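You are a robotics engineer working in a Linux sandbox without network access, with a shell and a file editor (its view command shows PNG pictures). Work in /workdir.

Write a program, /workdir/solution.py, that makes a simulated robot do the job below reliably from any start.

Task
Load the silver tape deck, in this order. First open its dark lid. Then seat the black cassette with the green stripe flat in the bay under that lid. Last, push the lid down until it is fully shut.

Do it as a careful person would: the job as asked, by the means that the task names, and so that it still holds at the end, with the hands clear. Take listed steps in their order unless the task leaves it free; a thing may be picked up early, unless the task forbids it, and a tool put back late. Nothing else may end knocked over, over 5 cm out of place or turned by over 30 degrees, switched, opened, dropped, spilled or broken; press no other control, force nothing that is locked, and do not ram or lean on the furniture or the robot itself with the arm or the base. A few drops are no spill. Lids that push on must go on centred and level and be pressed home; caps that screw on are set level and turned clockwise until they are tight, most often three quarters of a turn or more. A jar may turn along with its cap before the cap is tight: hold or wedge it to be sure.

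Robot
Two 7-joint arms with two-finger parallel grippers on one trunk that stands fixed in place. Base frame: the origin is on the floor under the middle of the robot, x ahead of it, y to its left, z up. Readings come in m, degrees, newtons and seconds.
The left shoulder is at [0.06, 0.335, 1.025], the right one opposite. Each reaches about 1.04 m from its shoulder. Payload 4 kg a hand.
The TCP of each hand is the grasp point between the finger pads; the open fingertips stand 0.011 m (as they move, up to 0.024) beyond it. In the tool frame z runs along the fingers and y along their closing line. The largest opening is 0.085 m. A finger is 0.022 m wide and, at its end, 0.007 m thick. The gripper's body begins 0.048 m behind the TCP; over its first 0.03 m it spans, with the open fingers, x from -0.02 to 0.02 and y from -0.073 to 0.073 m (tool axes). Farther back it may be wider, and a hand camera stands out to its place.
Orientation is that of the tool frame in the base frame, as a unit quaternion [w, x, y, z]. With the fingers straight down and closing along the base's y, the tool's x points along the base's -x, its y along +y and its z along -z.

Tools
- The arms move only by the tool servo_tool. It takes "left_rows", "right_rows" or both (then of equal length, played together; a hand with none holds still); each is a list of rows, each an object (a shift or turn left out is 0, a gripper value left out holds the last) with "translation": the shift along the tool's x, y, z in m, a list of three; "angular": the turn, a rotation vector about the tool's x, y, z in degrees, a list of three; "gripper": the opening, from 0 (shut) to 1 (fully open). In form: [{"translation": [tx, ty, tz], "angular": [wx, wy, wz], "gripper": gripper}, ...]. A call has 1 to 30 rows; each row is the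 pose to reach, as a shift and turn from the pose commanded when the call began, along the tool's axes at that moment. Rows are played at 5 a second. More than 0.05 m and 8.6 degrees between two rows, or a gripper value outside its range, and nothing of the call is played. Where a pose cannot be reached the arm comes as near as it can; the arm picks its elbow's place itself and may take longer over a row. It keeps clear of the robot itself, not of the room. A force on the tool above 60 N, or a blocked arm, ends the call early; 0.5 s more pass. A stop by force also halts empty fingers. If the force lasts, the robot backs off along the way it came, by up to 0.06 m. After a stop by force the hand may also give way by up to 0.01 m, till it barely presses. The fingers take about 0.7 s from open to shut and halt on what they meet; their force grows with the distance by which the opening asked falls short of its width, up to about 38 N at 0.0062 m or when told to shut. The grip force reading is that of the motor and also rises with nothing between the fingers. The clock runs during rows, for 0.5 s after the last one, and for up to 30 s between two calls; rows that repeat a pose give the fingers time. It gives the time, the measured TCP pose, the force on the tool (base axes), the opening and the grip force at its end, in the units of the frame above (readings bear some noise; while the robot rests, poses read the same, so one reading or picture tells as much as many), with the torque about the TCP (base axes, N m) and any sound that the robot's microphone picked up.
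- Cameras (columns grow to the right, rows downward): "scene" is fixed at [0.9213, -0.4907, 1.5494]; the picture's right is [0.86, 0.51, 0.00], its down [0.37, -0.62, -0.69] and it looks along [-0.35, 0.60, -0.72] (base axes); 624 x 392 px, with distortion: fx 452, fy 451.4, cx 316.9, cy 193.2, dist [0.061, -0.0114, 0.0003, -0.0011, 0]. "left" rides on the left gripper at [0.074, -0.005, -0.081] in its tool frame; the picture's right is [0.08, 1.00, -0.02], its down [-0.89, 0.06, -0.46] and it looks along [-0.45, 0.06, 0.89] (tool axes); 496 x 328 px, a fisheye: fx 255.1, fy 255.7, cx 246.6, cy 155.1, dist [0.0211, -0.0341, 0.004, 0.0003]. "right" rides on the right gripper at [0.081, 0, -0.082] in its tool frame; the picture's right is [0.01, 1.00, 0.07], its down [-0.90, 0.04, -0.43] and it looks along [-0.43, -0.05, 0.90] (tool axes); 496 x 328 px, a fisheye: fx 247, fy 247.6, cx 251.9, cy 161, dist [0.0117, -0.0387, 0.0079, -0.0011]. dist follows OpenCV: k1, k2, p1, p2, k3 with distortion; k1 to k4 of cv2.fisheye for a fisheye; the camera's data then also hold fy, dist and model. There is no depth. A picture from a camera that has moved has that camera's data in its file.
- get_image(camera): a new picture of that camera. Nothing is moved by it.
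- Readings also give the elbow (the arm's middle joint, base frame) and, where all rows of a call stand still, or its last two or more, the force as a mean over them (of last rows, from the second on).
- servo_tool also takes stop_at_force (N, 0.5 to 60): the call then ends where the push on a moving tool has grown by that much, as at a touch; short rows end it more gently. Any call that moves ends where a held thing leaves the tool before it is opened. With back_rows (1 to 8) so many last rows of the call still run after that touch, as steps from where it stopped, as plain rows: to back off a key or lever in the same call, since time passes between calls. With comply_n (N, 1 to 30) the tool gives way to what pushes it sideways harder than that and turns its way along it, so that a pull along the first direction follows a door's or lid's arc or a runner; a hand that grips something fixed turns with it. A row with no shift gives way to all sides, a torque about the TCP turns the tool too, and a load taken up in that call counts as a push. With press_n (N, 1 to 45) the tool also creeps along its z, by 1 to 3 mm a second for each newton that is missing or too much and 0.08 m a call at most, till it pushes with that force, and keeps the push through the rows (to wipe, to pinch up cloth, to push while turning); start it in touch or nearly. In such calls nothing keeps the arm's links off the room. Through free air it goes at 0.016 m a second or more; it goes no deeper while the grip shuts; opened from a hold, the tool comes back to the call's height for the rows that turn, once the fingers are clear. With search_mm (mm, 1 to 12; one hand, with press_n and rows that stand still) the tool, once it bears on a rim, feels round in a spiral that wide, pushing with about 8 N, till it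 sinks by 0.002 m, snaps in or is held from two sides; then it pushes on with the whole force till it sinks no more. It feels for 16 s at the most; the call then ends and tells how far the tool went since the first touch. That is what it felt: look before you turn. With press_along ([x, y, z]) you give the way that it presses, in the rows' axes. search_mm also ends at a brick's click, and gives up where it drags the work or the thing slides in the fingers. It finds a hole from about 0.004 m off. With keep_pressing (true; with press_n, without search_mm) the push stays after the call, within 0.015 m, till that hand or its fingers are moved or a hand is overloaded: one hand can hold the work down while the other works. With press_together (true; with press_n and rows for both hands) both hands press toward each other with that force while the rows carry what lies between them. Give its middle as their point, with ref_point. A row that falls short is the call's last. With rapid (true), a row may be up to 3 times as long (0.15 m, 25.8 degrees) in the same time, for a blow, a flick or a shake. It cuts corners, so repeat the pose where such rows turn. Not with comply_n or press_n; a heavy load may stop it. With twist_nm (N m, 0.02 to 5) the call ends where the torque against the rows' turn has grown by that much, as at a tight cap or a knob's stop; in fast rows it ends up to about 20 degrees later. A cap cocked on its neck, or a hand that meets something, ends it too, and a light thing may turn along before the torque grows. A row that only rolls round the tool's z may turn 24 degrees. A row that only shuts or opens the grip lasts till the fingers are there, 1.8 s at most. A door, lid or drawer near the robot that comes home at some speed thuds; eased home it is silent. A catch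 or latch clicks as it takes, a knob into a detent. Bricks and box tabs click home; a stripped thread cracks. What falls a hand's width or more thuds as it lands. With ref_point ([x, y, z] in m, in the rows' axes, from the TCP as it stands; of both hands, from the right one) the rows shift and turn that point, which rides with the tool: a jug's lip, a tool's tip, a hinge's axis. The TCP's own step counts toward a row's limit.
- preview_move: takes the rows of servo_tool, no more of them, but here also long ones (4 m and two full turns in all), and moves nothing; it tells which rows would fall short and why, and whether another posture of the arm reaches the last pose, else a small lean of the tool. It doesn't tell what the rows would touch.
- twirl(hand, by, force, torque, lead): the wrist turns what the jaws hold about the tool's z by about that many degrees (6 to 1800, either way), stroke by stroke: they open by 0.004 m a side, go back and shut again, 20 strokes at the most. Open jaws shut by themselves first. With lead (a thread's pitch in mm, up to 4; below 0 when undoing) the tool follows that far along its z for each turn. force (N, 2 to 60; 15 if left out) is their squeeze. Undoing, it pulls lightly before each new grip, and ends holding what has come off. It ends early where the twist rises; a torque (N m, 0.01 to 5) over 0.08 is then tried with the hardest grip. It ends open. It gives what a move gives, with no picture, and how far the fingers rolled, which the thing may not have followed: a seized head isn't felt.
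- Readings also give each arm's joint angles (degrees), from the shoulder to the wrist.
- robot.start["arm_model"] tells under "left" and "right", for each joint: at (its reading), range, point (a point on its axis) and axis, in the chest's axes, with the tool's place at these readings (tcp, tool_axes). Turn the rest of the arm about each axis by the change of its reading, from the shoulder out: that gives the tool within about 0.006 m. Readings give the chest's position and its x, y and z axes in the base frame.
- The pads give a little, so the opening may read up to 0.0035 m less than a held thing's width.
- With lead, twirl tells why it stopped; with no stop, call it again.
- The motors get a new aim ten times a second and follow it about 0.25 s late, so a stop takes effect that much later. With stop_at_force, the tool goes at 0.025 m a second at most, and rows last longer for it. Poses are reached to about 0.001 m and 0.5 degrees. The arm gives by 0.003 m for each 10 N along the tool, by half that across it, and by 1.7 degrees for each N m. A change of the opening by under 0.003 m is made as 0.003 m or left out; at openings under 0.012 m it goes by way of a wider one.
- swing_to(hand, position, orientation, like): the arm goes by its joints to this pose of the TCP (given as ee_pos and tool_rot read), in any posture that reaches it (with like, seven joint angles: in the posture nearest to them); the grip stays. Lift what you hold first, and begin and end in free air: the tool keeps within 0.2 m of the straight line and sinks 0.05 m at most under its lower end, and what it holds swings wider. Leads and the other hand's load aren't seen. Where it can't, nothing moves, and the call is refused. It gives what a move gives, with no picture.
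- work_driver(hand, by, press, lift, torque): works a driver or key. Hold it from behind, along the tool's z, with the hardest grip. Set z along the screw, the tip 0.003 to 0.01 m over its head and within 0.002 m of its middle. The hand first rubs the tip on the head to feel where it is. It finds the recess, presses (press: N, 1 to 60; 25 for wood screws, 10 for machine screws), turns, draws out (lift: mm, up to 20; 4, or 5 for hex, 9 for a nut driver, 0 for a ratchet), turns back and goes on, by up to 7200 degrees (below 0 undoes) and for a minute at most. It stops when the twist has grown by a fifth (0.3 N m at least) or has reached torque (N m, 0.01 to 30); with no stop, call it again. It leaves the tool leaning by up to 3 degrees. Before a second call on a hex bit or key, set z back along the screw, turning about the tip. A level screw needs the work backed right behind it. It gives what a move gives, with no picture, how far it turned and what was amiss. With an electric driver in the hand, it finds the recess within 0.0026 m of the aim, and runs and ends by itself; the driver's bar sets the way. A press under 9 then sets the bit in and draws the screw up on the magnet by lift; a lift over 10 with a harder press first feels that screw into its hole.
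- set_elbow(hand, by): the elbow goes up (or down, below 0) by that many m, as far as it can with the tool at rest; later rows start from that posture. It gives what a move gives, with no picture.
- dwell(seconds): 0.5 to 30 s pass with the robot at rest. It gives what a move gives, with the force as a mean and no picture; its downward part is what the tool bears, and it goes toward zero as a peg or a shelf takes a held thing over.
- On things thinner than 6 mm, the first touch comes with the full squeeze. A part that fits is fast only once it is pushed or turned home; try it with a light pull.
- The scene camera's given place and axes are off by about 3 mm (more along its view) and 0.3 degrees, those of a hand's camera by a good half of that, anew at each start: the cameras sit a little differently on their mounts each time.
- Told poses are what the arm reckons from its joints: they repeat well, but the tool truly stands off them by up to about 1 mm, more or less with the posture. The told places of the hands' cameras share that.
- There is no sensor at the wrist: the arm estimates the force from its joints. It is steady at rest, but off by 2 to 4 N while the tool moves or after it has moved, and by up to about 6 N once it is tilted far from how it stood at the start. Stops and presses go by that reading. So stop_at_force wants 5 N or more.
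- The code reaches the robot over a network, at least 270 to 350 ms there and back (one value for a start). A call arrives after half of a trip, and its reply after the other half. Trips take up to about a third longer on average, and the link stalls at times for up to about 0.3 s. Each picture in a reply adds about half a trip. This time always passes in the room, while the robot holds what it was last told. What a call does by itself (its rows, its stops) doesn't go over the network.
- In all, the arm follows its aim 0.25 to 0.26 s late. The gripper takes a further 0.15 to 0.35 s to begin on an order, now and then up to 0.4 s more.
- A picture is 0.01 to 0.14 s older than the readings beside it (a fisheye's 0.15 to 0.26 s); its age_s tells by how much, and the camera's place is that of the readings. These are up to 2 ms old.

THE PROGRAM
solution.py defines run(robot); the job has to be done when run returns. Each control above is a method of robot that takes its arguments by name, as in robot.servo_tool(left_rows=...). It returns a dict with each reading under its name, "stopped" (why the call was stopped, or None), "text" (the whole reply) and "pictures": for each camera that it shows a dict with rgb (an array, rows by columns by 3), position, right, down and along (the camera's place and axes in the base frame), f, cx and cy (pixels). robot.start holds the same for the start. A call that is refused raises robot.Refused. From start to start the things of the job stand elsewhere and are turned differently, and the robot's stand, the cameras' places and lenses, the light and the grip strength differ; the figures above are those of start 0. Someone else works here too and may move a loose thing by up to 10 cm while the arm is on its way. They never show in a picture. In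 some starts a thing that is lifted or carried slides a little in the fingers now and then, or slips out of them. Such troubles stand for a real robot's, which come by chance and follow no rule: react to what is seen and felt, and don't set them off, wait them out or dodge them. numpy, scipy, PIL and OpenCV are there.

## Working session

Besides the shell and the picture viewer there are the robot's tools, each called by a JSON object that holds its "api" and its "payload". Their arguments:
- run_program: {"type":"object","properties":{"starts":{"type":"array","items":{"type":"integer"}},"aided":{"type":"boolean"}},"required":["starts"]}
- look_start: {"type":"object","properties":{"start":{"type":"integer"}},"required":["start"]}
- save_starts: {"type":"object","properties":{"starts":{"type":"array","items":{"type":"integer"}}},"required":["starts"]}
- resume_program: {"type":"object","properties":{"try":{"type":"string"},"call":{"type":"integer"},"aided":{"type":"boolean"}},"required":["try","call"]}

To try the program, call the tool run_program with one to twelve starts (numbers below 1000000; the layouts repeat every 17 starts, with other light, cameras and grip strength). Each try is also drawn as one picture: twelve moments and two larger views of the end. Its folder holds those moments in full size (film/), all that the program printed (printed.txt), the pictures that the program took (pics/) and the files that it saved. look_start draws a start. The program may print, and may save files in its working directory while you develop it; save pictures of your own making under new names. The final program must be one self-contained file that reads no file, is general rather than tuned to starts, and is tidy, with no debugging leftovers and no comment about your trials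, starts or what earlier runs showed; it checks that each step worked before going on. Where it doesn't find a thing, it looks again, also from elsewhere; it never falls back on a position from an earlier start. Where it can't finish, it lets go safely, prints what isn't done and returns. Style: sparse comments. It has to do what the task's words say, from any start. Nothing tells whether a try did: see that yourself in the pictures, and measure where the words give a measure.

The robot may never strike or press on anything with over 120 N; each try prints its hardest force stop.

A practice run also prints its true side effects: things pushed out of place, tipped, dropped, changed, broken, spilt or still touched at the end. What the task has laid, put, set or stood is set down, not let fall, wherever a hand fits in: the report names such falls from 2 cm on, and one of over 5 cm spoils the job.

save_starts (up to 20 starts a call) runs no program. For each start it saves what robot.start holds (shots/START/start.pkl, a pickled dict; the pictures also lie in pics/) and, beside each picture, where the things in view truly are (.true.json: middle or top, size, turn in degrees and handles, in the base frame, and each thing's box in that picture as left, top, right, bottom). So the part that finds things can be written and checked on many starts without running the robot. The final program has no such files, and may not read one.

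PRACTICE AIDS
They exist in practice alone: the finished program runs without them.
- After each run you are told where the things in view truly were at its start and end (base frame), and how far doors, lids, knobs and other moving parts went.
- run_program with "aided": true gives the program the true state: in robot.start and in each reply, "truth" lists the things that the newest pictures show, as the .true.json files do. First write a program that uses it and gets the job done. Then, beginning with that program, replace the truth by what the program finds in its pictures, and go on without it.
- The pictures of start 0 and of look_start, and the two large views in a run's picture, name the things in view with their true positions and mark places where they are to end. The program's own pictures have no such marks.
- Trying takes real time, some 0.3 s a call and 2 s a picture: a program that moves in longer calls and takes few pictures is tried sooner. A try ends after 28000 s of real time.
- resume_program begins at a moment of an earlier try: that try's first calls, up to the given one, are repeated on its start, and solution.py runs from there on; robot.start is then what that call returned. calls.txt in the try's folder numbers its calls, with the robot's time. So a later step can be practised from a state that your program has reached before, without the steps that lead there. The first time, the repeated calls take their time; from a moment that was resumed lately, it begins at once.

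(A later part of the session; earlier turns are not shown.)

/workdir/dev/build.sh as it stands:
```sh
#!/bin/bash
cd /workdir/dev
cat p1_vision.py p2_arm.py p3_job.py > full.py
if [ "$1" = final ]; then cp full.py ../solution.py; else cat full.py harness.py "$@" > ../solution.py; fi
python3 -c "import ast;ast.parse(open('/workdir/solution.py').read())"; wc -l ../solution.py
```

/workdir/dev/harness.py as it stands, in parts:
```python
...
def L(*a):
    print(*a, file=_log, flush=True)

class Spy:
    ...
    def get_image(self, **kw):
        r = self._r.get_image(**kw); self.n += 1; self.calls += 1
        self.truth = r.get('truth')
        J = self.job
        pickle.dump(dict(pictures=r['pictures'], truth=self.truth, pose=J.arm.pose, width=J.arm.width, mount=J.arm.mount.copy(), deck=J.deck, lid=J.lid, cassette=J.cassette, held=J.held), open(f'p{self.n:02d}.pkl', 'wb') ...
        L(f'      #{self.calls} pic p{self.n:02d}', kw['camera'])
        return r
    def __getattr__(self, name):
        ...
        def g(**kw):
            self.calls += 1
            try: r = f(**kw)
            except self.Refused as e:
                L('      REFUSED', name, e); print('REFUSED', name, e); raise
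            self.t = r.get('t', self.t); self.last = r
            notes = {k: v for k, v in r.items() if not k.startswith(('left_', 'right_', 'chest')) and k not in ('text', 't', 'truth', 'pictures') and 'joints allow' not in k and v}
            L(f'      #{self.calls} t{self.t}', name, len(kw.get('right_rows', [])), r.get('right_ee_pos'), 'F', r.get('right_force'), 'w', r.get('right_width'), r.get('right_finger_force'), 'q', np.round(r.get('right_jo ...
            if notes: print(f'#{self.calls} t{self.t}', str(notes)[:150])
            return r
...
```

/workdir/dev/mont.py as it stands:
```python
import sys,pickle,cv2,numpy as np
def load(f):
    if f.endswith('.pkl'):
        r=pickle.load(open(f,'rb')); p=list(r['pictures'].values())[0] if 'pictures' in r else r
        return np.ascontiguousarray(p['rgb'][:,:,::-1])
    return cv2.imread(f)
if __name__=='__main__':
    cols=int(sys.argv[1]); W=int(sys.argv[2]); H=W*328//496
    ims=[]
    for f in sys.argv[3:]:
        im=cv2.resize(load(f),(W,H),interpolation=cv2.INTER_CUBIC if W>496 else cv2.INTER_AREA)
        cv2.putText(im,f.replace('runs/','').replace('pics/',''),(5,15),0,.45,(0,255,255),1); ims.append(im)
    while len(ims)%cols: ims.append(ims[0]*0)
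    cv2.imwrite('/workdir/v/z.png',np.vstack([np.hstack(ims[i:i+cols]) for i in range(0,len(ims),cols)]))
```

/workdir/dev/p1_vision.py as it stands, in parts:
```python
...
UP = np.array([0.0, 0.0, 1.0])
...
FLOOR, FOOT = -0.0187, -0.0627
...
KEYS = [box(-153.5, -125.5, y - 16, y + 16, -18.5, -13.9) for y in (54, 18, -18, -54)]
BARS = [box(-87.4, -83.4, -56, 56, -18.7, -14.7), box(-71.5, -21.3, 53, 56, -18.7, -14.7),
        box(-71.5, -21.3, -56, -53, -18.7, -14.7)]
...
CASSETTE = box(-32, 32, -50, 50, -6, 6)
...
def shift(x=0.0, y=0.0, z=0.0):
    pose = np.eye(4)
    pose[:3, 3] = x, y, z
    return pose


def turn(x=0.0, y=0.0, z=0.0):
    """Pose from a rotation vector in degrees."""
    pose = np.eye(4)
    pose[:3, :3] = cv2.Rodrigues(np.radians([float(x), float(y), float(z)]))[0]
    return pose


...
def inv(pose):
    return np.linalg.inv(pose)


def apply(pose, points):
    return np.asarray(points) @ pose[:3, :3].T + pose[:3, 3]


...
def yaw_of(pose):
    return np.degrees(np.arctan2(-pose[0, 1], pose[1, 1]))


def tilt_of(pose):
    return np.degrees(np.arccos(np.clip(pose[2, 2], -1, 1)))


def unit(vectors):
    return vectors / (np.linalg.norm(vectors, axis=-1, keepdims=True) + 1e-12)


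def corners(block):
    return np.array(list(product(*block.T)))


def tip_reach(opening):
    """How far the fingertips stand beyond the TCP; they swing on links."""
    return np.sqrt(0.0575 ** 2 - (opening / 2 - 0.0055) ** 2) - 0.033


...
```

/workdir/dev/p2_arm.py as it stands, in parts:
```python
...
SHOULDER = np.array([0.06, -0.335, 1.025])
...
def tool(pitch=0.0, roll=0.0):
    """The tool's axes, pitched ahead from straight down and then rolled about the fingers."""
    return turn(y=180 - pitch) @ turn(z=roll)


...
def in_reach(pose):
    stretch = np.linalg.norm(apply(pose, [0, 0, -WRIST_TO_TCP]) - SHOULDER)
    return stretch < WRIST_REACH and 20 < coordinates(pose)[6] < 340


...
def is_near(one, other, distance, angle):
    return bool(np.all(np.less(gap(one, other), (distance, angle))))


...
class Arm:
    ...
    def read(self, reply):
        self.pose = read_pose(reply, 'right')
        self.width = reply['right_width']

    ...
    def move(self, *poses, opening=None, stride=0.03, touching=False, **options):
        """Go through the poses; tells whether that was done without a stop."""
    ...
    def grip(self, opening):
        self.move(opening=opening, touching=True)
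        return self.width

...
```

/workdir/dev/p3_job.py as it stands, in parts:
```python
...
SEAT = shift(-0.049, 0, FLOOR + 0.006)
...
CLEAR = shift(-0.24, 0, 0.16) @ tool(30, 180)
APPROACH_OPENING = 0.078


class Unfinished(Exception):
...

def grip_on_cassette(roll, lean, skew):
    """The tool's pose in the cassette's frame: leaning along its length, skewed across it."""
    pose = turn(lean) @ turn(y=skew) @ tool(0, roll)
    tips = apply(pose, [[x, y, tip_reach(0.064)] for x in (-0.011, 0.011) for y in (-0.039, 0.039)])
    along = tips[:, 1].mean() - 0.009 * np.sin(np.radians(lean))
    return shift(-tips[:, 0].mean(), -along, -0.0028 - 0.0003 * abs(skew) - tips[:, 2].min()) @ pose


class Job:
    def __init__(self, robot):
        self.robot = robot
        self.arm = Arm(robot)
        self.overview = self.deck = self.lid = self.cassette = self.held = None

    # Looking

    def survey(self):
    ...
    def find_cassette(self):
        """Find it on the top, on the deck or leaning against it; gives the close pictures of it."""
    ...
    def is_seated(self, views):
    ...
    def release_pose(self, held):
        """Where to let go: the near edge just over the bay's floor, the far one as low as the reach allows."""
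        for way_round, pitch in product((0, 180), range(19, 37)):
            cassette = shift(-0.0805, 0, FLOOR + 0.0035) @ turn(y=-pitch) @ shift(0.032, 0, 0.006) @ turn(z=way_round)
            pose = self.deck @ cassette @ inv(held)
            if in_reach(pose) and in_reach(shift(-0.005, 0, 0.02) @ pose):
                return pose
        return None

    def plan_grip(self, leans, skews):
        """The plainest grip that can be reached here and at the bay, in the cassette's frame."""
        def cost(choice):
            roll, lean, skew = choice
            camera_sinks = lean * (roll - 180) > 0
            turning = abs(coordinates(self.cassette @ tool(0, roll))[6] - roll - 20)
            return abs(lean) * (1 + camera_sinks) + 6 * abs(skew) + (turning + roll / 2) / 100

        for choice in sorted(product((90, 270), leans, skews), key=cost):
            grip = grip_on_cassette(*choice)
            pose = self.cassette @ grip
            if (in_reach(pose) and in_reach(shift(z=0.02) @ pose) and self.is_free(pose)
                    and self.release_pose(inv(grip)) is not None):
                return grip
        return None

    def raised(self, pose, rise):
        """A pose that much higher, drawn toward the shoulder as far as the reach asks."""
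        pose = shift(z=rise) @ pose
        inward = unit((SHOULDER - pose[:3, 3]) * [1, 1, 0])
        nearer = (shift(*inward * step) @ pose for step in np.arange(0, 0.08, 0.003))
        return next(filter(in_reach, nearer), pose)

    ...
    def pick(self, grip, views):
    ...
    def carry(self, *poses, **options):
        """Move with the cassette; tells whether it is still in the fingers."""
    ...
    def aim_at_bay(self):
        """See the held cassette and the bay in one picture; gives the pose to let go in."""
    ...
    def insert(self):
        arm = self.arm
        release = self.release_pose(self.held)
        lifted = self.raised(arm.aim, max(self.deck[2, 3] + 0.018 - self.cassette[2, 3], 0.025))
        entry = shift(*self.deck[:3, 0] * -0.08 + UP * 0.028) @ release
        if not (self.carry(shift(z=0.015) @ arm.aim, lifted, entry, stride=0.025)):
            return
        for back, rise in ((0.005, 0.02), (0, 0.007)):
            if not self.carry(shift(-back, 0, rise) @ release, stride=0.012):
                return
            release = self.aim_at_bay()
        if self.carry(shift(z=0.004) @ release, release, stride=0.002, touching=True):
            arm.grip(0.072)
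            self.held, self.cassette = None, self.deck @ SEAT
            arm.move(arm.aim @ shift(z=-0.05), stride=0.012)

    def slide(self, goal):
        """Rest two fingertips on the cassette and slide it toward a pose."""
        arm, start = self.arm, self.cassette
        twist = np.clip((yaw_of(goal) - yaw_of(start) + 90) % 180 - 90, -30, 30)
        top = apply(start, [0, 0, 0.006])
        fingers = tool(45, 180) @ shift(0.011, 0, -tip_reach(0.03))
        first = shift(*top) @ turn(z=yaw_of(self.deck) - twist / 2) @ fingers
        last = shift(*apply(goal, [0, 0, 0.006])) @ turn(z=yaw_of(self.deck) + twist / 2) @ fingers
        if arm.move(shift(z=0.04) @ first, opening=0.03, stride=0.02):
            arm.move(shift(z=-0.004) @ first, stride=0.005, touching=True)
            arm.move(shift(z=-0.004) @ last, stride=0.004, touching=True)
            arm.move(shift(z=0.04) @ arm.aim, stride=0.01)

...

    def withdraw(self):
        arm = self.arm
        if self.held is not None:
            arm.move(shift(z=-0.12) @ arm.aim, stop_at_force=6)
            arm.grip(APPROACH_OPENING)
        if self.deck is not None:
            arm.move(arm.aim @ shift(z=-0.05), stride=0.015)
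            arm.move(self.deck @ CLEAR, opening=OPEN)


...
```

```bash
cd /workdir && for s in 0 2 5 13; do echo == $s; grep -E '^< (measure_deck|measure_cas|pick|aim)' runs/010_start$s/log.txt | sed -E 's/deck \[[^]]*\] //' | cut -c1-200; done; sed -n '/> pick/,/< insert/p' runs/010_start13/log.txt | grep servo | cut -c1-160
```

```text
== 0
< measure_deck True 3.0 lid 0.5 ERR [-0.4 -0.6  0.5] true -0.0
< measure_cassette * 3.0 lid 98.0 ERR [-0.9 -0.6  0.5] true 97.0 cas [663.7  17.5 807.2] rel [-275.8  113.8  -56.3] -101.5 tilt 0.0 ERR [-0.3 -0.5  0.2] tilt 0
< pick True 3.0 lid 98.0 ERR [-0.9 -0.6  0.5] true 97.0 cas [663.9  17.4 806.9] rel [-275.6  113.7  -56.7] -101.5 tilt 0.0 ERR [ 0.3 -0.8  0.6] tilt 0 held [ 0.  -0.  15.2] [-0.  0.]
< aim_at_bay * 3.1 lid 98.0 ERR [-0.8 -0.4  0.5] true 97.0 cas [884.5 -84.1 890.2] rel [-60.7   0.6  26.7] -0.1 tilt 30.0 ERR [ 0.2 -0.7  0.1] tilt 30 held [-0.6  0.  16.5] [ 0.1 -0.1]
< aim_at_bay * 3.2 lid 98.0 ERR [-0.9 -0.5  0.5] true 97.0 cas [889.3 -84.7 875.8] rel [-55.9  -0.1  12.3] -0.2 tilt 30.1 ERR [ 0.2 -0.7 -0.1] tilt 30 held [-0.6  0.4 15.5] [ 0.1 -0.2]
< measure_cassette * 3.2 lid 98.0 ERR [-0.9 -0.5  0.5] true 97.0 cas [896.2 -84.1 851.2] rel [-49.    0.  -12.4] -1.0 tilt 0.1 ERR [ 0.2 -0.1  0.2] tilt 0
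== 2
< measure_deck True 4.9 lid 0.5 ERR [-0.2  0.6 -2. ] true -0.0
< measure_cassette * 4.9 lid 98.0 ERR [-0.2  0.5 -2. ] true 97.4 cas [605.6  73.9 808.9] rel [-292.7  123.6  -57.1] 64.8 tilt 0.0 ERR [ 0.6 -0.1 -2.1] tilt 0
< pick True 4.9 lid 98.0 ERR [-0.2  0.5 -2. ] true 97.4 cas [605.4  74.  809.1] rel [-292.9  123.7  -57. ] 64.7 tilt 0.0 ERR [ 0.4  0.1 -1.4] tilt 0 held [ 0.  -0.  15.2] [-0.  0.]
< aim_at_bay * 4.9 lid 98.0 ERR [-0.4 -0.1 -2. ] true 97.4 cas [847.8 -29.3 890.2] rel [-60.    1.   24.2] -0.1 tilt 27.1 ERR [ 1.1 -0.1 -1.2] tilt 27 held [ 0.2  0.5 14.9] [-0.1 -0.1]
< aim_at_bay * 5.0 lid 98.0 ERR [-0.5  0.2 -2. ] true 97.4 cas [853.6 -29.4 878.3] rel [-54.1   0.1  12.2] -0.5 tilt 27.3 ERR [ 0.3 -0.3 -2.1] tilt 27 held [ 0.3  0.  15.1] [-0.1 -0.1]
< measure_cassette * 5.0 lid 98.0 ERR [-0.5  0.2 -2. ] true 97.4 cas [858.5 -29.2 853.2] rel [-49.2  -0.1 -12.8] 0.4 tilt 0.2 ERR [ 0.5  0.8 -1.8] tilt 0
== 5
< measure_deck True 3.2 lid 1.25 ERR [ 0.6  0.6 -1.4] true -0.0
< measure_cassette * 3.3 lid 98.5 ERR [-0.4  0.7 -1.4] true 97.4 cas [565.6  21.2 813.4] rel [-316.9   98.9  -57.3] -35.8 tilt 0.0 ERR [ 0.6 -0.8 -1.6] tilt 0
< pick True 3.3 lid 98.5 ERR [-0.4  0.7 -1.4] true 97.4 cas [564.7  22.  814.7] rel [-317.8   99.7  -55.9] -35.7 tilt 0.0 ERR [ 0.4 -0.1 -0.5] tilt 0 held [ 0.  -0.  15.2] [-0.  0.]
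< aim_at_bay * 3.3 lid 98.5 ERR [-0.8  0.6 -1.4] true 97.4 cas [829.6 -62.2 893.6] rel [-57.7   0.5  23. ] -0.0 tilt 22.4 ERR [-0.   0.3 -0.4] tilt 22 held [-0.6  0.2 20.8] [-0.1 -0.3]
< aim_at_bay * 3.3 lid 98.5 ERR [-0.9  0.5 -1.4] true 97.4 cas [833.6 -63.  879.2] rel [-53.6  -0.5   8.6] 0.1 tilt 22.0 ERR [ 0.4  0.4 -0.6] tilt 22 held [-0.2  0.2 20.5] [-0.1 -0.4]
< measure_cassette * 3.3 lid 98.5 ERR [-0.9  0.5 -1.4] true 97.4 cas [837.6 -62.1 858.2] rel [-49.6   0.2 -12.4] -0.2 tilt 0.6 ERR [ 0.6 -0.1 -0.8] tilt 0
== 13
< measure_deck True 6.1 lid 0.5 ERR [ 0.4 -1.3 -0.7] true -0.0
< measure_cassette * 6.1 lid 98.5 ERR [ 0.6 -1.4 -0.7] true 97.4 cas [645.9  89.3 803.4] rel [-271.8  145.3  -56.8] 100.1 tilt 0.0 ERR [ 0.9 -0.7 -0.6] tilt 0
< pick True 6.1 lid 98.5 ERR [ 0.6 -1.4 -0.7] true 97.4 cas [645.7  89.4 803.9] rel [-272.   145.4  -56.4] 100.0 tilt 0.0 ERR [ 0.9 -0.5 -0.8] tilt 0 held [-0.4  0.  15.8] [ 3. -0.]
< aim_at_bay * 6.1 lid 98.5 ERR [-0.3 -0.6 -0.7] true 97.4 cas [869.9 -32.1 887.4] rel [-61.2  -0.1  27.2] 0.0 tilt 32.0 ERR [ 0.9 -0.4 -0.9] tilt 32 held [-0.1  0.2 16. ] [2.9 0. ]
< aim_at_bay * 6.1 lid 98.5 ERR [-0.6 -0.6 -0.7] true 97.4 cas [875.2 -31.2 874.2] rel [-55.5   0.3  14. ] 0.0 tilt 32.1 ERR [-0.  -0.4 -0.6] tilt 32 held [ 0.1  0.3 15.8] [ 3. -0.]
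< measure_cassette * 6.1 lid 98.5 ERR [-0.6 -0.6 -0.7] true 97.4 cas [881.6 -31.1 848.4] rel [-49.2  -0.3 -11.9] -0.5 tilt 0.6 ERR [-0.4 -1.1  0.4] tilt 0
      #30 t68.9 servo_tool 7 [0.6356, 0.0825, 0.9089] F [0.4, -0.1, -0.8] w 0.0852 0.1 q [ 38  64  12  25 -10  89 -17] 
      #31 t70.9 servo_tool 6 [0.6449, 0.0894, 0.8488] F [-0.6, 0.2, -0.6] w 0.0852 0.1 q [ 38  68  11  26 -10  84 -17] 
      #33 t72.8 servo_tool 3 [0.6462, 0.0897, 0.8354] F [-1.6, 0.0, -0.6] w 0.0784 0.1 q [ 38  69  12  27 -10  82 -17] 
      #34 t74.5 servo_tool 2 [0.6449, 0.089, 0.8185] F [-1.7, 0.7, 0.4] w 0.0784 0.2 q [ 38  69  11  30 -10  79 -17] 
      #36 t76.9 servo_tool 1 [0.6454, 0.0894, 0.819] F [-0.9, 0.5, 2.3] w 0.064 49.9 q [ 38  69  11  29 -10  79 -17] 
      #37 t81.5 servo_tool 19 [0.7878, -0.0413, 0.9086] F [-1.8, -1.1, 1.0] w 0.064 49.7 q [  41   56   35   58  -21   43 -100] 
      #38 t83.9 servo_tool 8 [0.8615, -0.0326, 0.9008] F [-2.3, -1.3, 0.5] w 0.064 49.6 q [  32   68   34   28  -22   57 -104] 
      #40 t86.0 servo_tool 3 [0.8668, -0.0314, 0.8879] F [-1.7, -1.3, 1.2] w 0.064 49.5 q [  31   70   34   26  -22   57 -105] 
      #42 t88.8 servo_tool 6 [0.8657, -0.0319, 0.882] F [-2.2, -1.7, 3.8] w 0.064 49.7 q [  31   70   34   26  -22   57 -105] 
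      #43 t90.2 servo_tool 1 [0.8652, -0.0316, 0.8802] F [-1.2, -2.5, 1.0] w 0.0728 0.0 q [  32   70   35   27  -22   57 -105] 
      #44 t92.2 servo_tool 6 [0.8392, -0.0318, 0.9231] F [-0.7, -1.4, 0.1] w 0.0728 0.1 q [  35   63   35   36  -21   55 -103] 
```

```bash
cd /workdir/dev && python3 - <<'E'
s=open('p3_job.py').read()
s=s.replace('''    tips = apply(pose, [[x, y, tip_reach(0.064)] for x in (-0.011, 0.011) for y in (-0.039, 0.039)])
''','''    tips = apply(pose, GRIPPING_TIPS)
''').replace("-0.0028 - 0.0003 * abs(skew) - tips[:, 2].min()","-0.0045 - tips[:, 2].min()")
s=s.replace("APPROACH_OPENING = 0.078\n","APPROACH_OPENING = 0.078\nGRIPPING_TIPS = np.array([[x, y, tip_reach(0.064)] for x in (-0.011, 0.011) for y in (-0.039, 0.039)])\n")
s=s.replace('''            cassette = shift(-0.0805, 0, FLOOR + 0.0035) @ turn(y=-pitch) @ shift(0.032, 0, 0.006) @ turn(z=way_round)
            pose = self.deck @ cassette @ inv(held)
''','''            cassette = shift(-0.08, 0, FLOOR + 0.002) @ turn(y=-pitch) @ shift(0.032, 0, 0.006) @ turn(z=way_round)
            below_bar = BARS[0][1, 2] - apply(cassette @ inv(held), GRIPPING_TIPS)[:, 2].min()
            pose = self.deck @ shift(z=max(below_bar - 0.0005, 0)) @ cassette @ inv(held)
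''')
open('p3_job.py','w').write(s)
E
cat > x1.py <<'E'

def _truth(job, tag):
    th = job.robot._r.get_image(camera='right')['truth'] + job.robot._r.get_image(camera='scene')['truth']
    cs = [t for t in th if t['name'] == 'cassette tape']
    t = min(cs, key=lambda t: np.linalg.norm(job.cassette[:3, 3] - t['centre']))
    msg = (tag, 'true rel', apply(inv(job.deck), t['centre']) * 1000, 'yaw', round(t['yaw'] + 90 - yaw_of(job.deck)), 'tilt', t['tilt'])
    print(*msg); L(*msg)

def drop_at(job, u, v, w, pitch, yaw):
    arm = job.arm
    pose = job.deck @ shift(u, v, w) @ turn(y=-pitch) @ turn(z=yaw) @ inv(job.held)
    lifted = job.raised(arm.aim, max(job.deck[2, 3] + 0.018 - job.cassette[2, 3], 0.025))
    if not job.carry(shift(z=0.015) @ arm.aim, lifted, shift(z=max(0.03 - w, 0.005)) @ pose, pose, stride=0.02): return
    arm.grip(0.075); job.held = None
    arm.move(arm.aim @ shift(z=-0.04))
    _truth(job, f'DROP {u, v, w, pitch, yaw}')

_insert = Job.insert
def _sabotage(self):
    if DROPS: drop_at(self, *DROPS.pop(0))
    else: _insert(self)
Job.insert = _sabotage
_slide = Job.slide
def _s(self, *a):
    r = _slide(self, *a); _truth(self, 'SLID'); return r
Job.slide = _s
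E
cat > c1.py <<'E'
DROPS = [(-0.215, 0.13, -0.025, 22, 0), (-0.14, 0.0, 0.028, 25, 0), (-0.052, 0.009, 0.014, 31, 6)]
E
./build.sh x1.py c1.py
```

```text
1032 ../solution.py
```

{"api": "run_program", "payload": {"starts": [0,8], "aided": true}}

```text
start 0: the program ran to its end; ended at 145 s after 76 calls; force stops 0; side effects: cassette tape was let fall 3 cm into its place; picture: runs/011_start0/film.png
truly, at the start (base frame, m): tape deck lid middle [0.893, -0.084, 0.863], turned to -0.0 degrees (shut 0.0, open 100.0); cassette tape middle [0.664, 0.018, 0.807], turned 171.0 degrees; tape deck bay top [0.897, -0.084, 0.845], turned -87.0 degrees; yellow label record middle [0.653, 0.193, 0.802], turned 0.0 degrees; cassette tape middle [0.678, -0.166, 0.807], turned -95.0 degrees; red label record middle [0.642, 0.403, 0.802], turned 32.0 degrees; record player start key middle [0.786, 0.211, 0.867], slid to -0.0 (shut 0.0, open 0.002); lid middle [0.772, -0.332, 0.891], turned 92.0 degrees; record player stop key middle [0.788, 0.161, 0.867], slid to -0.0 (shut 0.0, open 0.002)
truly, at the end (base frame, m): tape deck lid middle [0.953, -0.081, 0.915], turned to 97.7 degrees (shut 0.0, open 100.0); cassette tape middle [0.811, -0.087, 0.857], turned -85.0 degrees; tape deck bay top [0.897, -0.084, 0.845], turned -87.0 degrees; tape deck stop key middle [0.809, -0.143, 0.848], slid to -0.0 (shut 0.0, open 0.003); tape deck rewind key middle [0.803, -0.035, 0.848], slid to -0.0 (shut 0.0, open 0.003); cassette tape middle [0.678, -0.166, 0.807], turned -95.0 degrees; lid middle [0.772, -0.332, 0.891], turned 92.0 degrees; tape deck middle [0.914, -0.083, 0.831], turned -87.0 degrees; pill bottle middle [0.772, -0.332, 0.849],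 turned 92.0 degrees; record player stop key middle [0.788, 0.161, 0.867], slid to -0.0 (shut 0.0, open 0.002); record player start key middle [0.786, 0.211, 0.867], slid to -0.0 (shut 0.0, open 0.002); archive bench slide top drawer middle [0.78, -0.11, 0.674], slid to 0.0 (shut 0.0, open 0.368); slide scanner power switch middle [0.894, -0.354, 0.861], slid to 0.0 (shut 0.0, open 0.014); yellow label record middle [0.653, 0.193, 0.802], turned 0.0 degrees; record player tone arm middle [0.947, 0.194, 0.904], turned to -0.0 degrees (shut 0.0, open 4.0); slide scanner scan key middle [0.901, -0.426, 0.861], slid to -0.0 (shut 0.0, open 0.002)
truly, parts that move: tape deck lid turns from 0 (shut) to 100 (open) degrees: -0 at the start, -0 to 97.7 on the way, 97.7 at the end; record player start key slides from 0 (shut) to 2 (open) mm: -0 at the start, -0 to -0 on the way, -0 at the end; record player stop key slides from 0 (shut) to 2 (open) mm: -0 at the start, -0 to -0 on the way, -0 at the end; tape deck play key slides from 0 (shut) to 3 (open) mm: -0 at the start, -0 to -0 on the way, -0 at the end; tape deck fast forward key slides from 0 (shut) to 3 (open) mm: -0 at the start, -0 to -0 on the way, -0 at the end; tape deck rewind key slides from 0 (shut) to 3 (open) mm: -0 at the start, -0 to -0 on the way, -0 at the end; tape deck stop key slides from 0 (shut) to 3 (open) mm: -0 at the start, -0 to -0 on the way, -0 at the end; archive bench slide top drawer slides from 0 (shut) to 368 (open) mm: 0 at the start, 0 to 0 on the way, 0 at the end
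#37 t81.8 {'stopped': 'stopped in row 19 (right hand): the held thing left the tool; the commanded pose is now the measured one', 'stopped in row 19 (right hand
SLID true rel [-233.4  110.   -56.2] yaw -11 tilt 0
DROP (-0.14, 0.0, 0.028, 25, 0) true rel [-135.     1.7   -6.2] yaw 2 tilt 0
Stopped, as the cassette lies where it cannot be gripped. Not done: seat the cassette, shut the lid.
lift_tab push_lid_ is_seated- pick+ is_seated- slide is_seated- pick+ is_seated- t 145.3 pics 22

start 8: the program ran to its end; ended at 222 s after 115 calls; force stops 1, the hardest at 60 N; side effects: none; picture: runs/011_start8/film.png
truly, at the start (base frame, m): tape deck lid middle [0.866, -0.051, 0.872], turned to -0.0 degrees (shut 0.0, open 100.0); cassette tape middle [0.612, 0.032, 0.815], turned -121.0 degrees; tape deck bay top [0.869, -0.051, 0.853], turned -85.0 degrees; yellow label record middle [0.617, 0.219, 0.81], turned 2.0 degrees; record player start key middle [0.749, 0.24, 0.875], slid to -0.0 (shut 0.0, open 0.002); record player stop key middle [0.753, 0.19, 0.875], slid to -0.0 (shut 0.0, open 0.002)
truly, at the end (base frame, m): tape deck lid middle [0.866, -0.051, 0.872], turned to -0.0 degrees (shut 0.0, open 100.0); cassette tape middle [0.874, -0.05, 0.859], turned -82.0 degrees; tape deck bay top [0.869, -0.051, 0.853], turned -85.0 degrees; tape deck fast forward key middle [0.78, -0.076, 0.856], slid to -0.0 (shut 0.0, open 0.003); tape deck play key middle [0.777, -0.04, 0.856], slid to -0.0 (shut 0.0, open 0.003); tape deck stop key middle [0.783, -0.112, 0.856], slid to -0.0 (shut 0.0, open 0.003); tape deck rewind key middle [0.774, -0.005, 0.856], slid to -0.0 (shut 0.0, open 0.003); cassette tape middle [0.653, -0.139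, 0.815], turned -93.0 degrees; tape deck middle [0.886, -0.049, 0.839], turned -85.0 degrees; record player stop key middle [0.753, 0.19, 0.875], slid to -0.0 (shut 0.0, open 0.002); record player start key middle [0.749, 0.24, 0.875], slid to -0.0 (shut 0.0, open 0.002); archive bench slide top drawer middle [0.754, -0.081, 0.683], slid to 0.0 (shut 0.0, open 0.368); slide scanner power switch middle [0.875, -0.321, 0.869], slid to 0.0 (shut 0.0, open 0.014); yellow label record middle [0.617, 0.219, 0.81], turned 2.0 degrees; record player tone arm middle [0.911, 0.229, 0.913], turned to -0.0 degrees (shut 0.0, open 4.0); slide scanner scan key middle [0.884, -0.393, 0.869], slid to -0.0 (shut 0.0, open 0.002)
truly, parts that move: tape deck lid turns from 0 (shut) to 100 (open) degrees: -0 at the start, -0 to 96.6 on the way, -0 at the end; record player start key slides from 0 (shut) to 2 (open) mm: -0 at the start, -0 to -0 on the way, -0 at the end; record player stop key slides from 0 (shut) to 2 (open) mm: -0 at the start, -0 to -0 on the way, -0 at the end; tape deck fast forward key slides from 0 (shut) to 3 (open) mm: -0 at the start, -0 to -0 on the way, -0 at the end; tape deck play key slides from 0 (shut) to 3 (open) mm: -0 at the start, -0 to -0 on the way, -0 at the end; tape deck stop key slides from 0 (shut) to 3 (open) mm: -0 at the start, -0 to -0 on the way, -0 at the end; tape deck rewind key slides from 0 (shut) to 3 (open) mm: -0 at the start, -0 to -0 on the way, -0 at the end; archive bench slide top drawer slides from 0 (shut) to 368 (open) mm: 0 at the start, 0 to 0 on the way, 0 at the end
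#37 t83.0 {'stopped': 'stopped in row 11 (right hand): the held thing left the tool; the commanded pose is now the measured one', 'stopped in row 11 (right hand
DROP (-0.14, 0.0, 0.028, 25, 0) true rel [-132.2    0.8   -7.3] yaw 0 tilt 0
DROP (-0.052, 0.009, 0.014, 31, 6) true rel [-45.   11.6 -10.3] yaw 10 tilt 3
SLID true rel [-46.6   1.9 -10.3] yaw 5 tilt 3
#89 t178.3 {'stopped': 'stopped in row 2 (right hand): the force on the tool passed its limit at 60 N (the readings are from after the stop); the commanded pose 
#90 t180.3 {'stops so far': '1, the hardest at 60 N'}
SLID true rel [-43.7   0.7 -13.3] yaw 3 tilt 0
#91 t184.8 {'stops so far': '1, the hardest at 60 N'}
#93 t187.6 {'stops so far': '1, the hardest at 60 N'}
#95 t191.9 {'stops so far': '1, the hardest at 60 N'}
#97 t194.4 {'stops so far': '1, the hardest at 60 N'}
#98 t196.9 {'stops so far': '1, the hardest at 60 N'}
#99 t201.9 {'stops so far': '1, the hardest at 60 N'}
#100 t203.6 {'stops so far': '1, the hardest at 60 N'}
#101 t206.6 {'stops so far': '1, the hardest at 60 N'}
#102 t210.5 {'stops so far': '1, the hardest at 60 N'}
#103 t212.1 {'stops so far': '1, the hardest at 60 N'}
#104 t215.6 {'stops so far': '1, the hardest at 60 N'}
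Done: the cassette is seated and the lid is shut.
#106 t218.4 {'stops so far': '1, the hardest at 60 N'}
#107 t221.9 {'stops so far': '1, the hardest at 60 N'}
lift_tab push_lid_ is_seated- pick+ is_seated- pick+ is_seated- pick+ is_seated- slide is_seated- slide is_seated+ shut_lid t 221.9 pics 31
```

```bash
cd /workdir && sed -i "s/k not in ('text', 't', 'truth', 'pictures')/k not in ('text', 't', 'truth', 'pictures', 'stops so far') and not k.startswith('stopped in')/" dev/harness.py; grep -E '#(3[5-9]) ' runs/011_start0/log.txt | cut -c1-130;  sed -n '/> slide/,/< slide/p' runs/011_start0/log.txt | cut -c1-230; echo; grep -E '#(3[5-9]) ' runs/011_start8/log.txt | cut -c1-130; grep -E '^< (measure_cas|pick)' runs/011_start8/log.txt | sed -E 's/deck .* cas/cas/' | cut -c1-200;  sed -n '/> slide/,/< slide/p' runs/011_start8/log.txt | grep servo | cut -c1-150; ls runs/011_start8/*.pkl | wc -l; python3 dev/mont.py 3 496 runs/011_start8/p{17,20,21,23,26,29}.pkl
```

```text
      #35 pic p11 right
      #36 t76.9 servo_tool 1 [0.6633, 0.0175, 0.8209] F [-0.2, -1.3, -0.8] w 0.064 37.4 q [ 33  67  13  34 -13  80 -34] 
      #37 t81.8 servo_tool 20 [0.7198, 0.036, 0.8731] F [2.0, -1.5, -0.9] w 0.0 17.3 q [34 57  2 51 11 54 55] {'stopped': 'stopped
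      #38 t82.7 servo_tool 1 [0.7198, 0.036, 0.873] F [2.0, -1.5, -0.4] w 0.0 30.7 q [34 57  2 51 11 54 55] 
      #39 t84.5 servo_tool 4 [0.6745, 0.0338, 0.9454] F [3.0, -2.1, 0.3] w 0.0851 0.0 q [41 44  7 68 17 44 46] 
> slide
      #45 t94.3 servo_tool 4 [0.7347, 0.0328, 0.8768] F [2.2, 0.5, -0.1] w 0.0301 0.1 q [ 56  55  37  78  -8  15 -33] 
      #46 t97.1 servo_tool 10 [0.7352, 0.0334, 0.8369] F [2.7, -1.8, 5.7] w 0.0304 0.7 q [ 56  59  37  79  -9  11 -34] 
      #47 t100.1 servo_tool 11 [0.7011, 0.0158, 0.8369] F [4.8, 1.3, 4.3] w 0.0301 0.1 q [ 60  56  38  88  -9   6 -34] 
      #48 t102.1 servo_tool 6 [0.699, 0.0147, 0.8733] F [3.4, -1.1, -1.9] w 0.0301 0.1 q [ 60  52  38  87  -8  10 -33] 
< slide None deck [945.9 -81.5 863.2] 3.0 lid 98.5 ERR [-0.1 -0.5  0.2] true 97.7 cas [743.4  33.7 806.2] rel [-196.1  125.8  -57. ] -15.2 tilt 0.0 ERR [ 0.4 -0.3 -0.8] tilt 0

      #35 pic p11 right
      #36 t79.7 servo_tool 1 [0.6132, 0.0314, 0.8292] F [-0.7, 0.8, 0.0] w 0.064 37.0 q [36 59  7 50 -6 71 29] 
      #37 t83.0 servo_tool 14 [0.6873, 0.065, 0.9095] F [-0.2, 0.4, 0.1] w 0.0127 0.0 q [40 53  8 52  6 57 56] {'stopped': 'stoppe
      #38 t84.1 servo_tool 1 [0.6873, 0.0649, 0.9094] F [0.0, 0.9, -0.2] w 0.0 29.5 q [40 53  8 52  6 57 56] 
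      #39 t85.7 servo_tool 4 [0.6422, 0.061, 0.9818] F [0.0, 0.1, 0.3] w 0.0853 0.0 q [47 40 12 68 12 48 49] 
< measure_cassette * cas [612.3  32.2 815.9] rel [-298.   104.   -56.4] -36.2 tilt 0.0 ERR [0.3 0.2 0.9] tilt 0
< pick True cas [612.6  31.9 815.6] rel [-297.7  103.7  -56.8] -36.3 tilt 0.0 ERR [ 1.2 -0.6  0.7] tilt 0 held [ 0.  -0.  13.5] [-0.  0.]
< measure_cassette * cas [690.3  49.3 816.1] rel [-218.9  114.6  -56.2] -24.0 tilt 0.0 ERR [0.3 0.3 1.1] tilt 0
< pick True cas [690.7  49.  815.5] rel [-218.5  114.2  -56.8] -24.1 tilt 0.0 ERR [ 0.3 -0.3  1. ] tilt 0 held [-1.  -0.  15.1] [9. 0.]
< measure_cassette * cas [786.2 -57.1 865.3] rel [-132.     0.6   -7. ] -0.3 tilt 0.1 ERR [ 0.2 -0.1  0.3] tilt 0
< pick True cas [786.2 -57.3 865.4] rel [-132.1    0.5   -6.9] -0.3 tilt 0.1 ERR [ 0.1 -0.3  0.8] tilt 0 held [-8.4 -0.  18.4] [38.3  4.5]
< measure_cassette * cas [872.3 -39.1 862.6] rel [-44.7  11.5  -9.7] 10.1 tilt 3.2 ERR [ 0.3 -0.1  0.6] tilt 3
< measure_cassette * cas [871.4 -49.1 862.4] rel [-46.2   1.8  -9.9] 5.2 tilt 3.1 ERR [ 0.4 -0.1  0.4] tilt 3
< measure_cassette * cas [874.4 -50.  859.9] rel [-43.3   0.6 -12.5] 3.4 tilt 0.3 ERR [ 0.4 -0.   0.9] tilt 0
      #77 t153.2 servo_tool 5 [0.8633, -0.0417, 0.9331] F [-0.3, 0.0, 0.6] w 0.0304 0.1 q [ 35  57  31  57 -29  27   3] 
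      #78 t156.1 servo_tool 10 [0.8639, -0.0401, 0.8935] F [0.4, 0.0, 6.2] w 0.0304 0.0 q [ 35  60  29  58 -30  23   3] 
      #79 t157.7 servo_tool 4 [0.8609, -0.0491, 0.893] F [0.6, 1.6, 5.9] w 0.0307 0.4 q [ 42  63  41  57 -29  27 -12] 
      #80 t159.8 servo_tool 6 [0.8597, -0.0505, 0.927] F [0.9, -0.4, -1.1] w 0.0304 0.0 q [ 42  61  43  55 -28  32 -13] 
      #87 t174.2 servo_tool 5 [0.8624, -0.0502, 0.9326] F [-0.2, -1.1, 0.7] w 0.0299 0.0 q [ 38  58  36  58 -32  28   2] 
      #88 t177.1 servo_tool 10 [0.8632, -0.0504, 0.8931] F [-0.1, 0.0, 5.1] w 0.0299 0.0 q [ 37  60  33  59 -33  23   3] 
      #89 t178.3 servo_tool 3 [0.8623, -0.052, 0.8897] F [0.2, 0.4, 0.2] w 0.0299 0.1 q [ 37  60  34  60 -33  22   2] {'stopped': 'stopped in row 2 (r
      #90 t180.3 servo_tool 6 [0.8625, -0.0508, 0.9305] F [-0.3, -0.7, -0.6] w 0.0299 0.1 q [ 38  58  36  58 -32  27   0] {'stops so far': '1, the har
31
```

View /workdir/v/z.png

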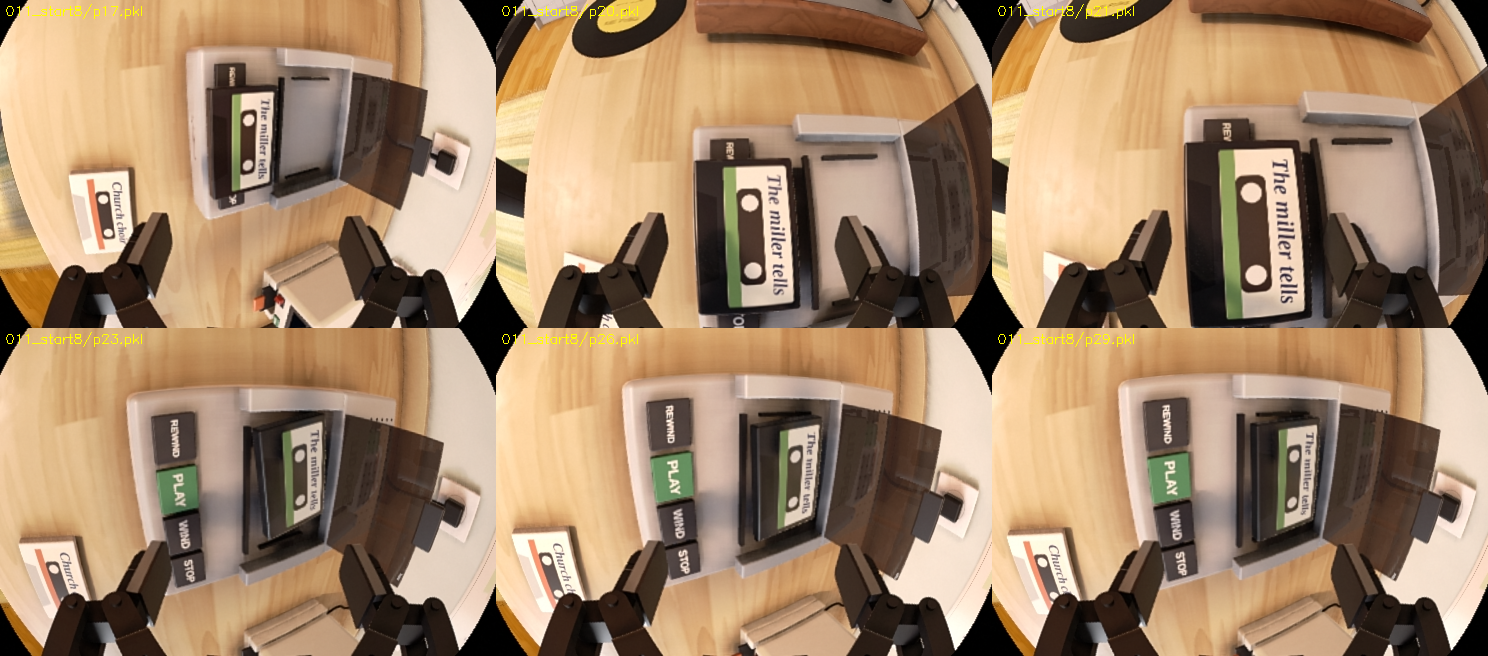

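```bash
cd /workdir/dev && python3 - <<'E'
s=open('p3_job.py').read()
a=s.index("def grip_on_cassette("); b=s.index("class Job:")
s=s[:a]+'''def grip_on_cassette(roll, lean):
    """The tool's pose in the cassette's frame, the fingers on its long sides and leaning along them."""
    pose = turn(lean) @ tool(0, roll)
    tips = apply(pose, GRIPPING_TIPS)
    return shift(0, 0.009 * np.sin(np.radians(lean)) - tips[:, 1].mean(), -0.0045 - tips[:, 2].min()) @ pose


'''+s[b:]
s=s.replace("def plan_grip(self, leans, skews):","def plan_grip(self, most_lean):").replace("roll, lean, skew = choice","roll, lean = choice").replace(" + 6 * abs(skew)","").replace("product((90, 270), leans, skews)","product((90, 270), range(-most_lean, most_lean + 1, 3))")
s=s.replace('''        entry = shift(*self.deck[:3, 0] * -0.08 + UP * 0.028) @ release
        if not (self.carry(shift(z=0.015) @ arm.aim, lifted, entry, stride=0.025)):
            return
        for back, rise in ((0.005, 0.02), (0, 0.007)):
            if not self.carry(shift(-back, 0, rise) @ release, stride=0.012):
                return
            release = self.aim_at_bay()
''','''        lined_up = shift(*self.deck[:3, :3] @ [-0.165, 0.02, 0.022]) @ release
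        if not self.carry(shift(z=0.015) @ arm.aim, lifted, lined_up, shift(-0.008, 0, 0.02) @ release):
            return
        if not self.carry(shift(z=0.007) @ self.aim_at_bay(), stride=0.008):
            return
        release = self.aim_at_bay()
''')
a=s.index("    def slide(self, goal):"); b=s.index("    def withdraw(self):")
s=s[:a]+'''    def slide(self, goal, twist=0.0, sink=0.0):
        """Rest two fingertips on the cassette and slide its middle to a place."""
        arm, cassette = self.arm, self.cassette
        top = apply(cassette, [0, 0, 0.006])
        sideways = np.clip(np.degrees(np.arcsin(-cassette[:3, 2] @ self.deck[:3, 1])), -15, 15)
        fingers = turn(sideways) @ tool(42, 180) @ shift(0.011, 0, -tip_reach(0.04))
        first = shift(*top) @ turn(z=yaw_of(self.deck) - twist / 2) @ fingers
        last = shift(*goal[:2], top[2] - sink) @ turn(z=yaw_of(self.deck) + twist / 2) @ fingers
        if arm.move(shift(z=0.04) @ first, shift(z=0.008) @ first, opening=0.04, stride=0.012):
            if arm.move(shift(z=-0.004) @ first, stride=0.002, touching=True):
                bearing_down = shift(z=arm.pose[2, 3] - first[2, 3] - 0.0025)
                arm.move(bearing_down @ first, bearing_down @ last, stride=0.002, touching=True)
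        arm.move(shift(z=0.04) @ arm.aim, stride=0.01)

    def shove(self):
        """Push a cassette that lies on the keys by its edge, so that they bear no load: to the middle, then off them."""
        pose = inv(self.deck) @ self.cassette
        outer = apply(pose, corners(CASSETTE))
        x, y = pose[:2, 3]
        if abs(y) > 0.01:
            end = np.sign(y) * min(0.05 / max(abs(pose[1, 1]), 0.1), 0.032 / max(abs(pose[1, 0]), 0.1))
            start = x + 0.008, y + np.sign(y) * (np.ptp(outer[:, 1]) / 2 + 0.018)
            finish, opening = (x + 0.008, end + np.sign(y) * 0.0075), 0
        else:
            start, finish, opening = (outer[:, 0].min() - 0.012, y), (-0.118, 0), 0.05
        for pitch in range(6, 30):
            fingers = tool(pitch, 180) @ shift(-0.011, 0, -tip_reach(opening))
            height = KEYS[0][1, 2] + 0.0055 + 0.011 * np.sin(np.radians(pitch))
            first, last = (self.deck @ shift(*place, height) @ fingers for place in (start, finish))
            if in_reach(shift(z=0.02) @ first) and in_reach(last):
                break
        arm = self.arm
        if arm.move(self.raised(first, 0.06), shift(z=0.02) @ first, opening=opening, stride=0.015):
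            arm.move(first, last, stride=0.004, stop_at_force=6)
        arm.move(self.raised(arm.aim, 0.05), stride=0.01)

    def nudge(self):
        """Bring a cassette that can't be gripped into the bay, or to where it can be."""
        pose = inv(self.deck) @ self.cassette
        middle = self.cassette[:3, 3]
        if pose[2, 3] > FLOOR and abs(pose[1, 3]) < 0.085:
            if apply(pose, corners(CASSETTE))[:, 0].min() < KEYS[0][1, 0]:
                self.shove()
            else:
                self.slide((self.deck @ SEAT)[:3, 3], twist=np.clip((90 - yaw_of(pose)) % 180 - 90, -30, 30))
        elif tilt_of(pose) > 10:
            downhill = unit(self.cassette[:3, 2] * [1, 1, 0])
            self.slide(middle + 0.018 * downhill, sink=pose[2, 3] - FOOT - 0.008)
        else:
            self.slide(middle + 0.04 * unit((SHOULDER - middle) * [1, 1, 0]))

    def load_cassette(self):
        missed = None
        for _ in range(20):
            views = self.find_cassette()
            if self.is_seated(views):
                return
            on_top = self.cassette[2, 3] < self.deck[2, 3] + FOOT + 0.012
            grip = self.plan_grip(15 if on_top else 33)
            if grip is None or (missed is not None and is_near(missed, self.cassette, 0.004, 3)):
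                missed = None
                self.nudge()
            elif self.pick(grip, views):
                self.insert()
            else:
                missed = self.cassette
        raise Unfinished('the cassette could not be seated')

'''+s[b:]
open('p3_job.py','w').write(s)
s=open('x1.py').read()
s+='''_shove = Job.shove
def _s2(self, *a):
    r = _shove(self, *a); _truth(self, 'SHOVED'); return r
Job.shove = _s2
'''
s=s.replace("def _s(self, *a):\n    r = _slide(self, *a)","def _s(self, *a, **k):\n    r = _slide(self, *a, **k)")
s=s.replace("    if DROPS: drop_at","""    if DROPS and DROPS[0] == 'under':
        DROPS.pop(0); a = self.arm; p0 = a.aim
        self.carry(shift(z=0.08) @ p0, shift(0.5, 0.12, 1.0) @ turn(85) @ tool(0, 180)); self.robot.get_image(camera='left')
        if not self.carry(shift(z=0.08) @ p0, shift(z=0.01) @ p0): return
    if DROPS: drop_at""")
open('x1.py','w').write(s)
E
cat > c1.py <<'E'
DROPS = ['under', (-0.185, 0.01, 0.03, 28, 0), (-0.14, 0.02, 0.028, 25, 15)]
E
./build.sh x1.py c1.py
```

```text
1072 ../solution.py
```

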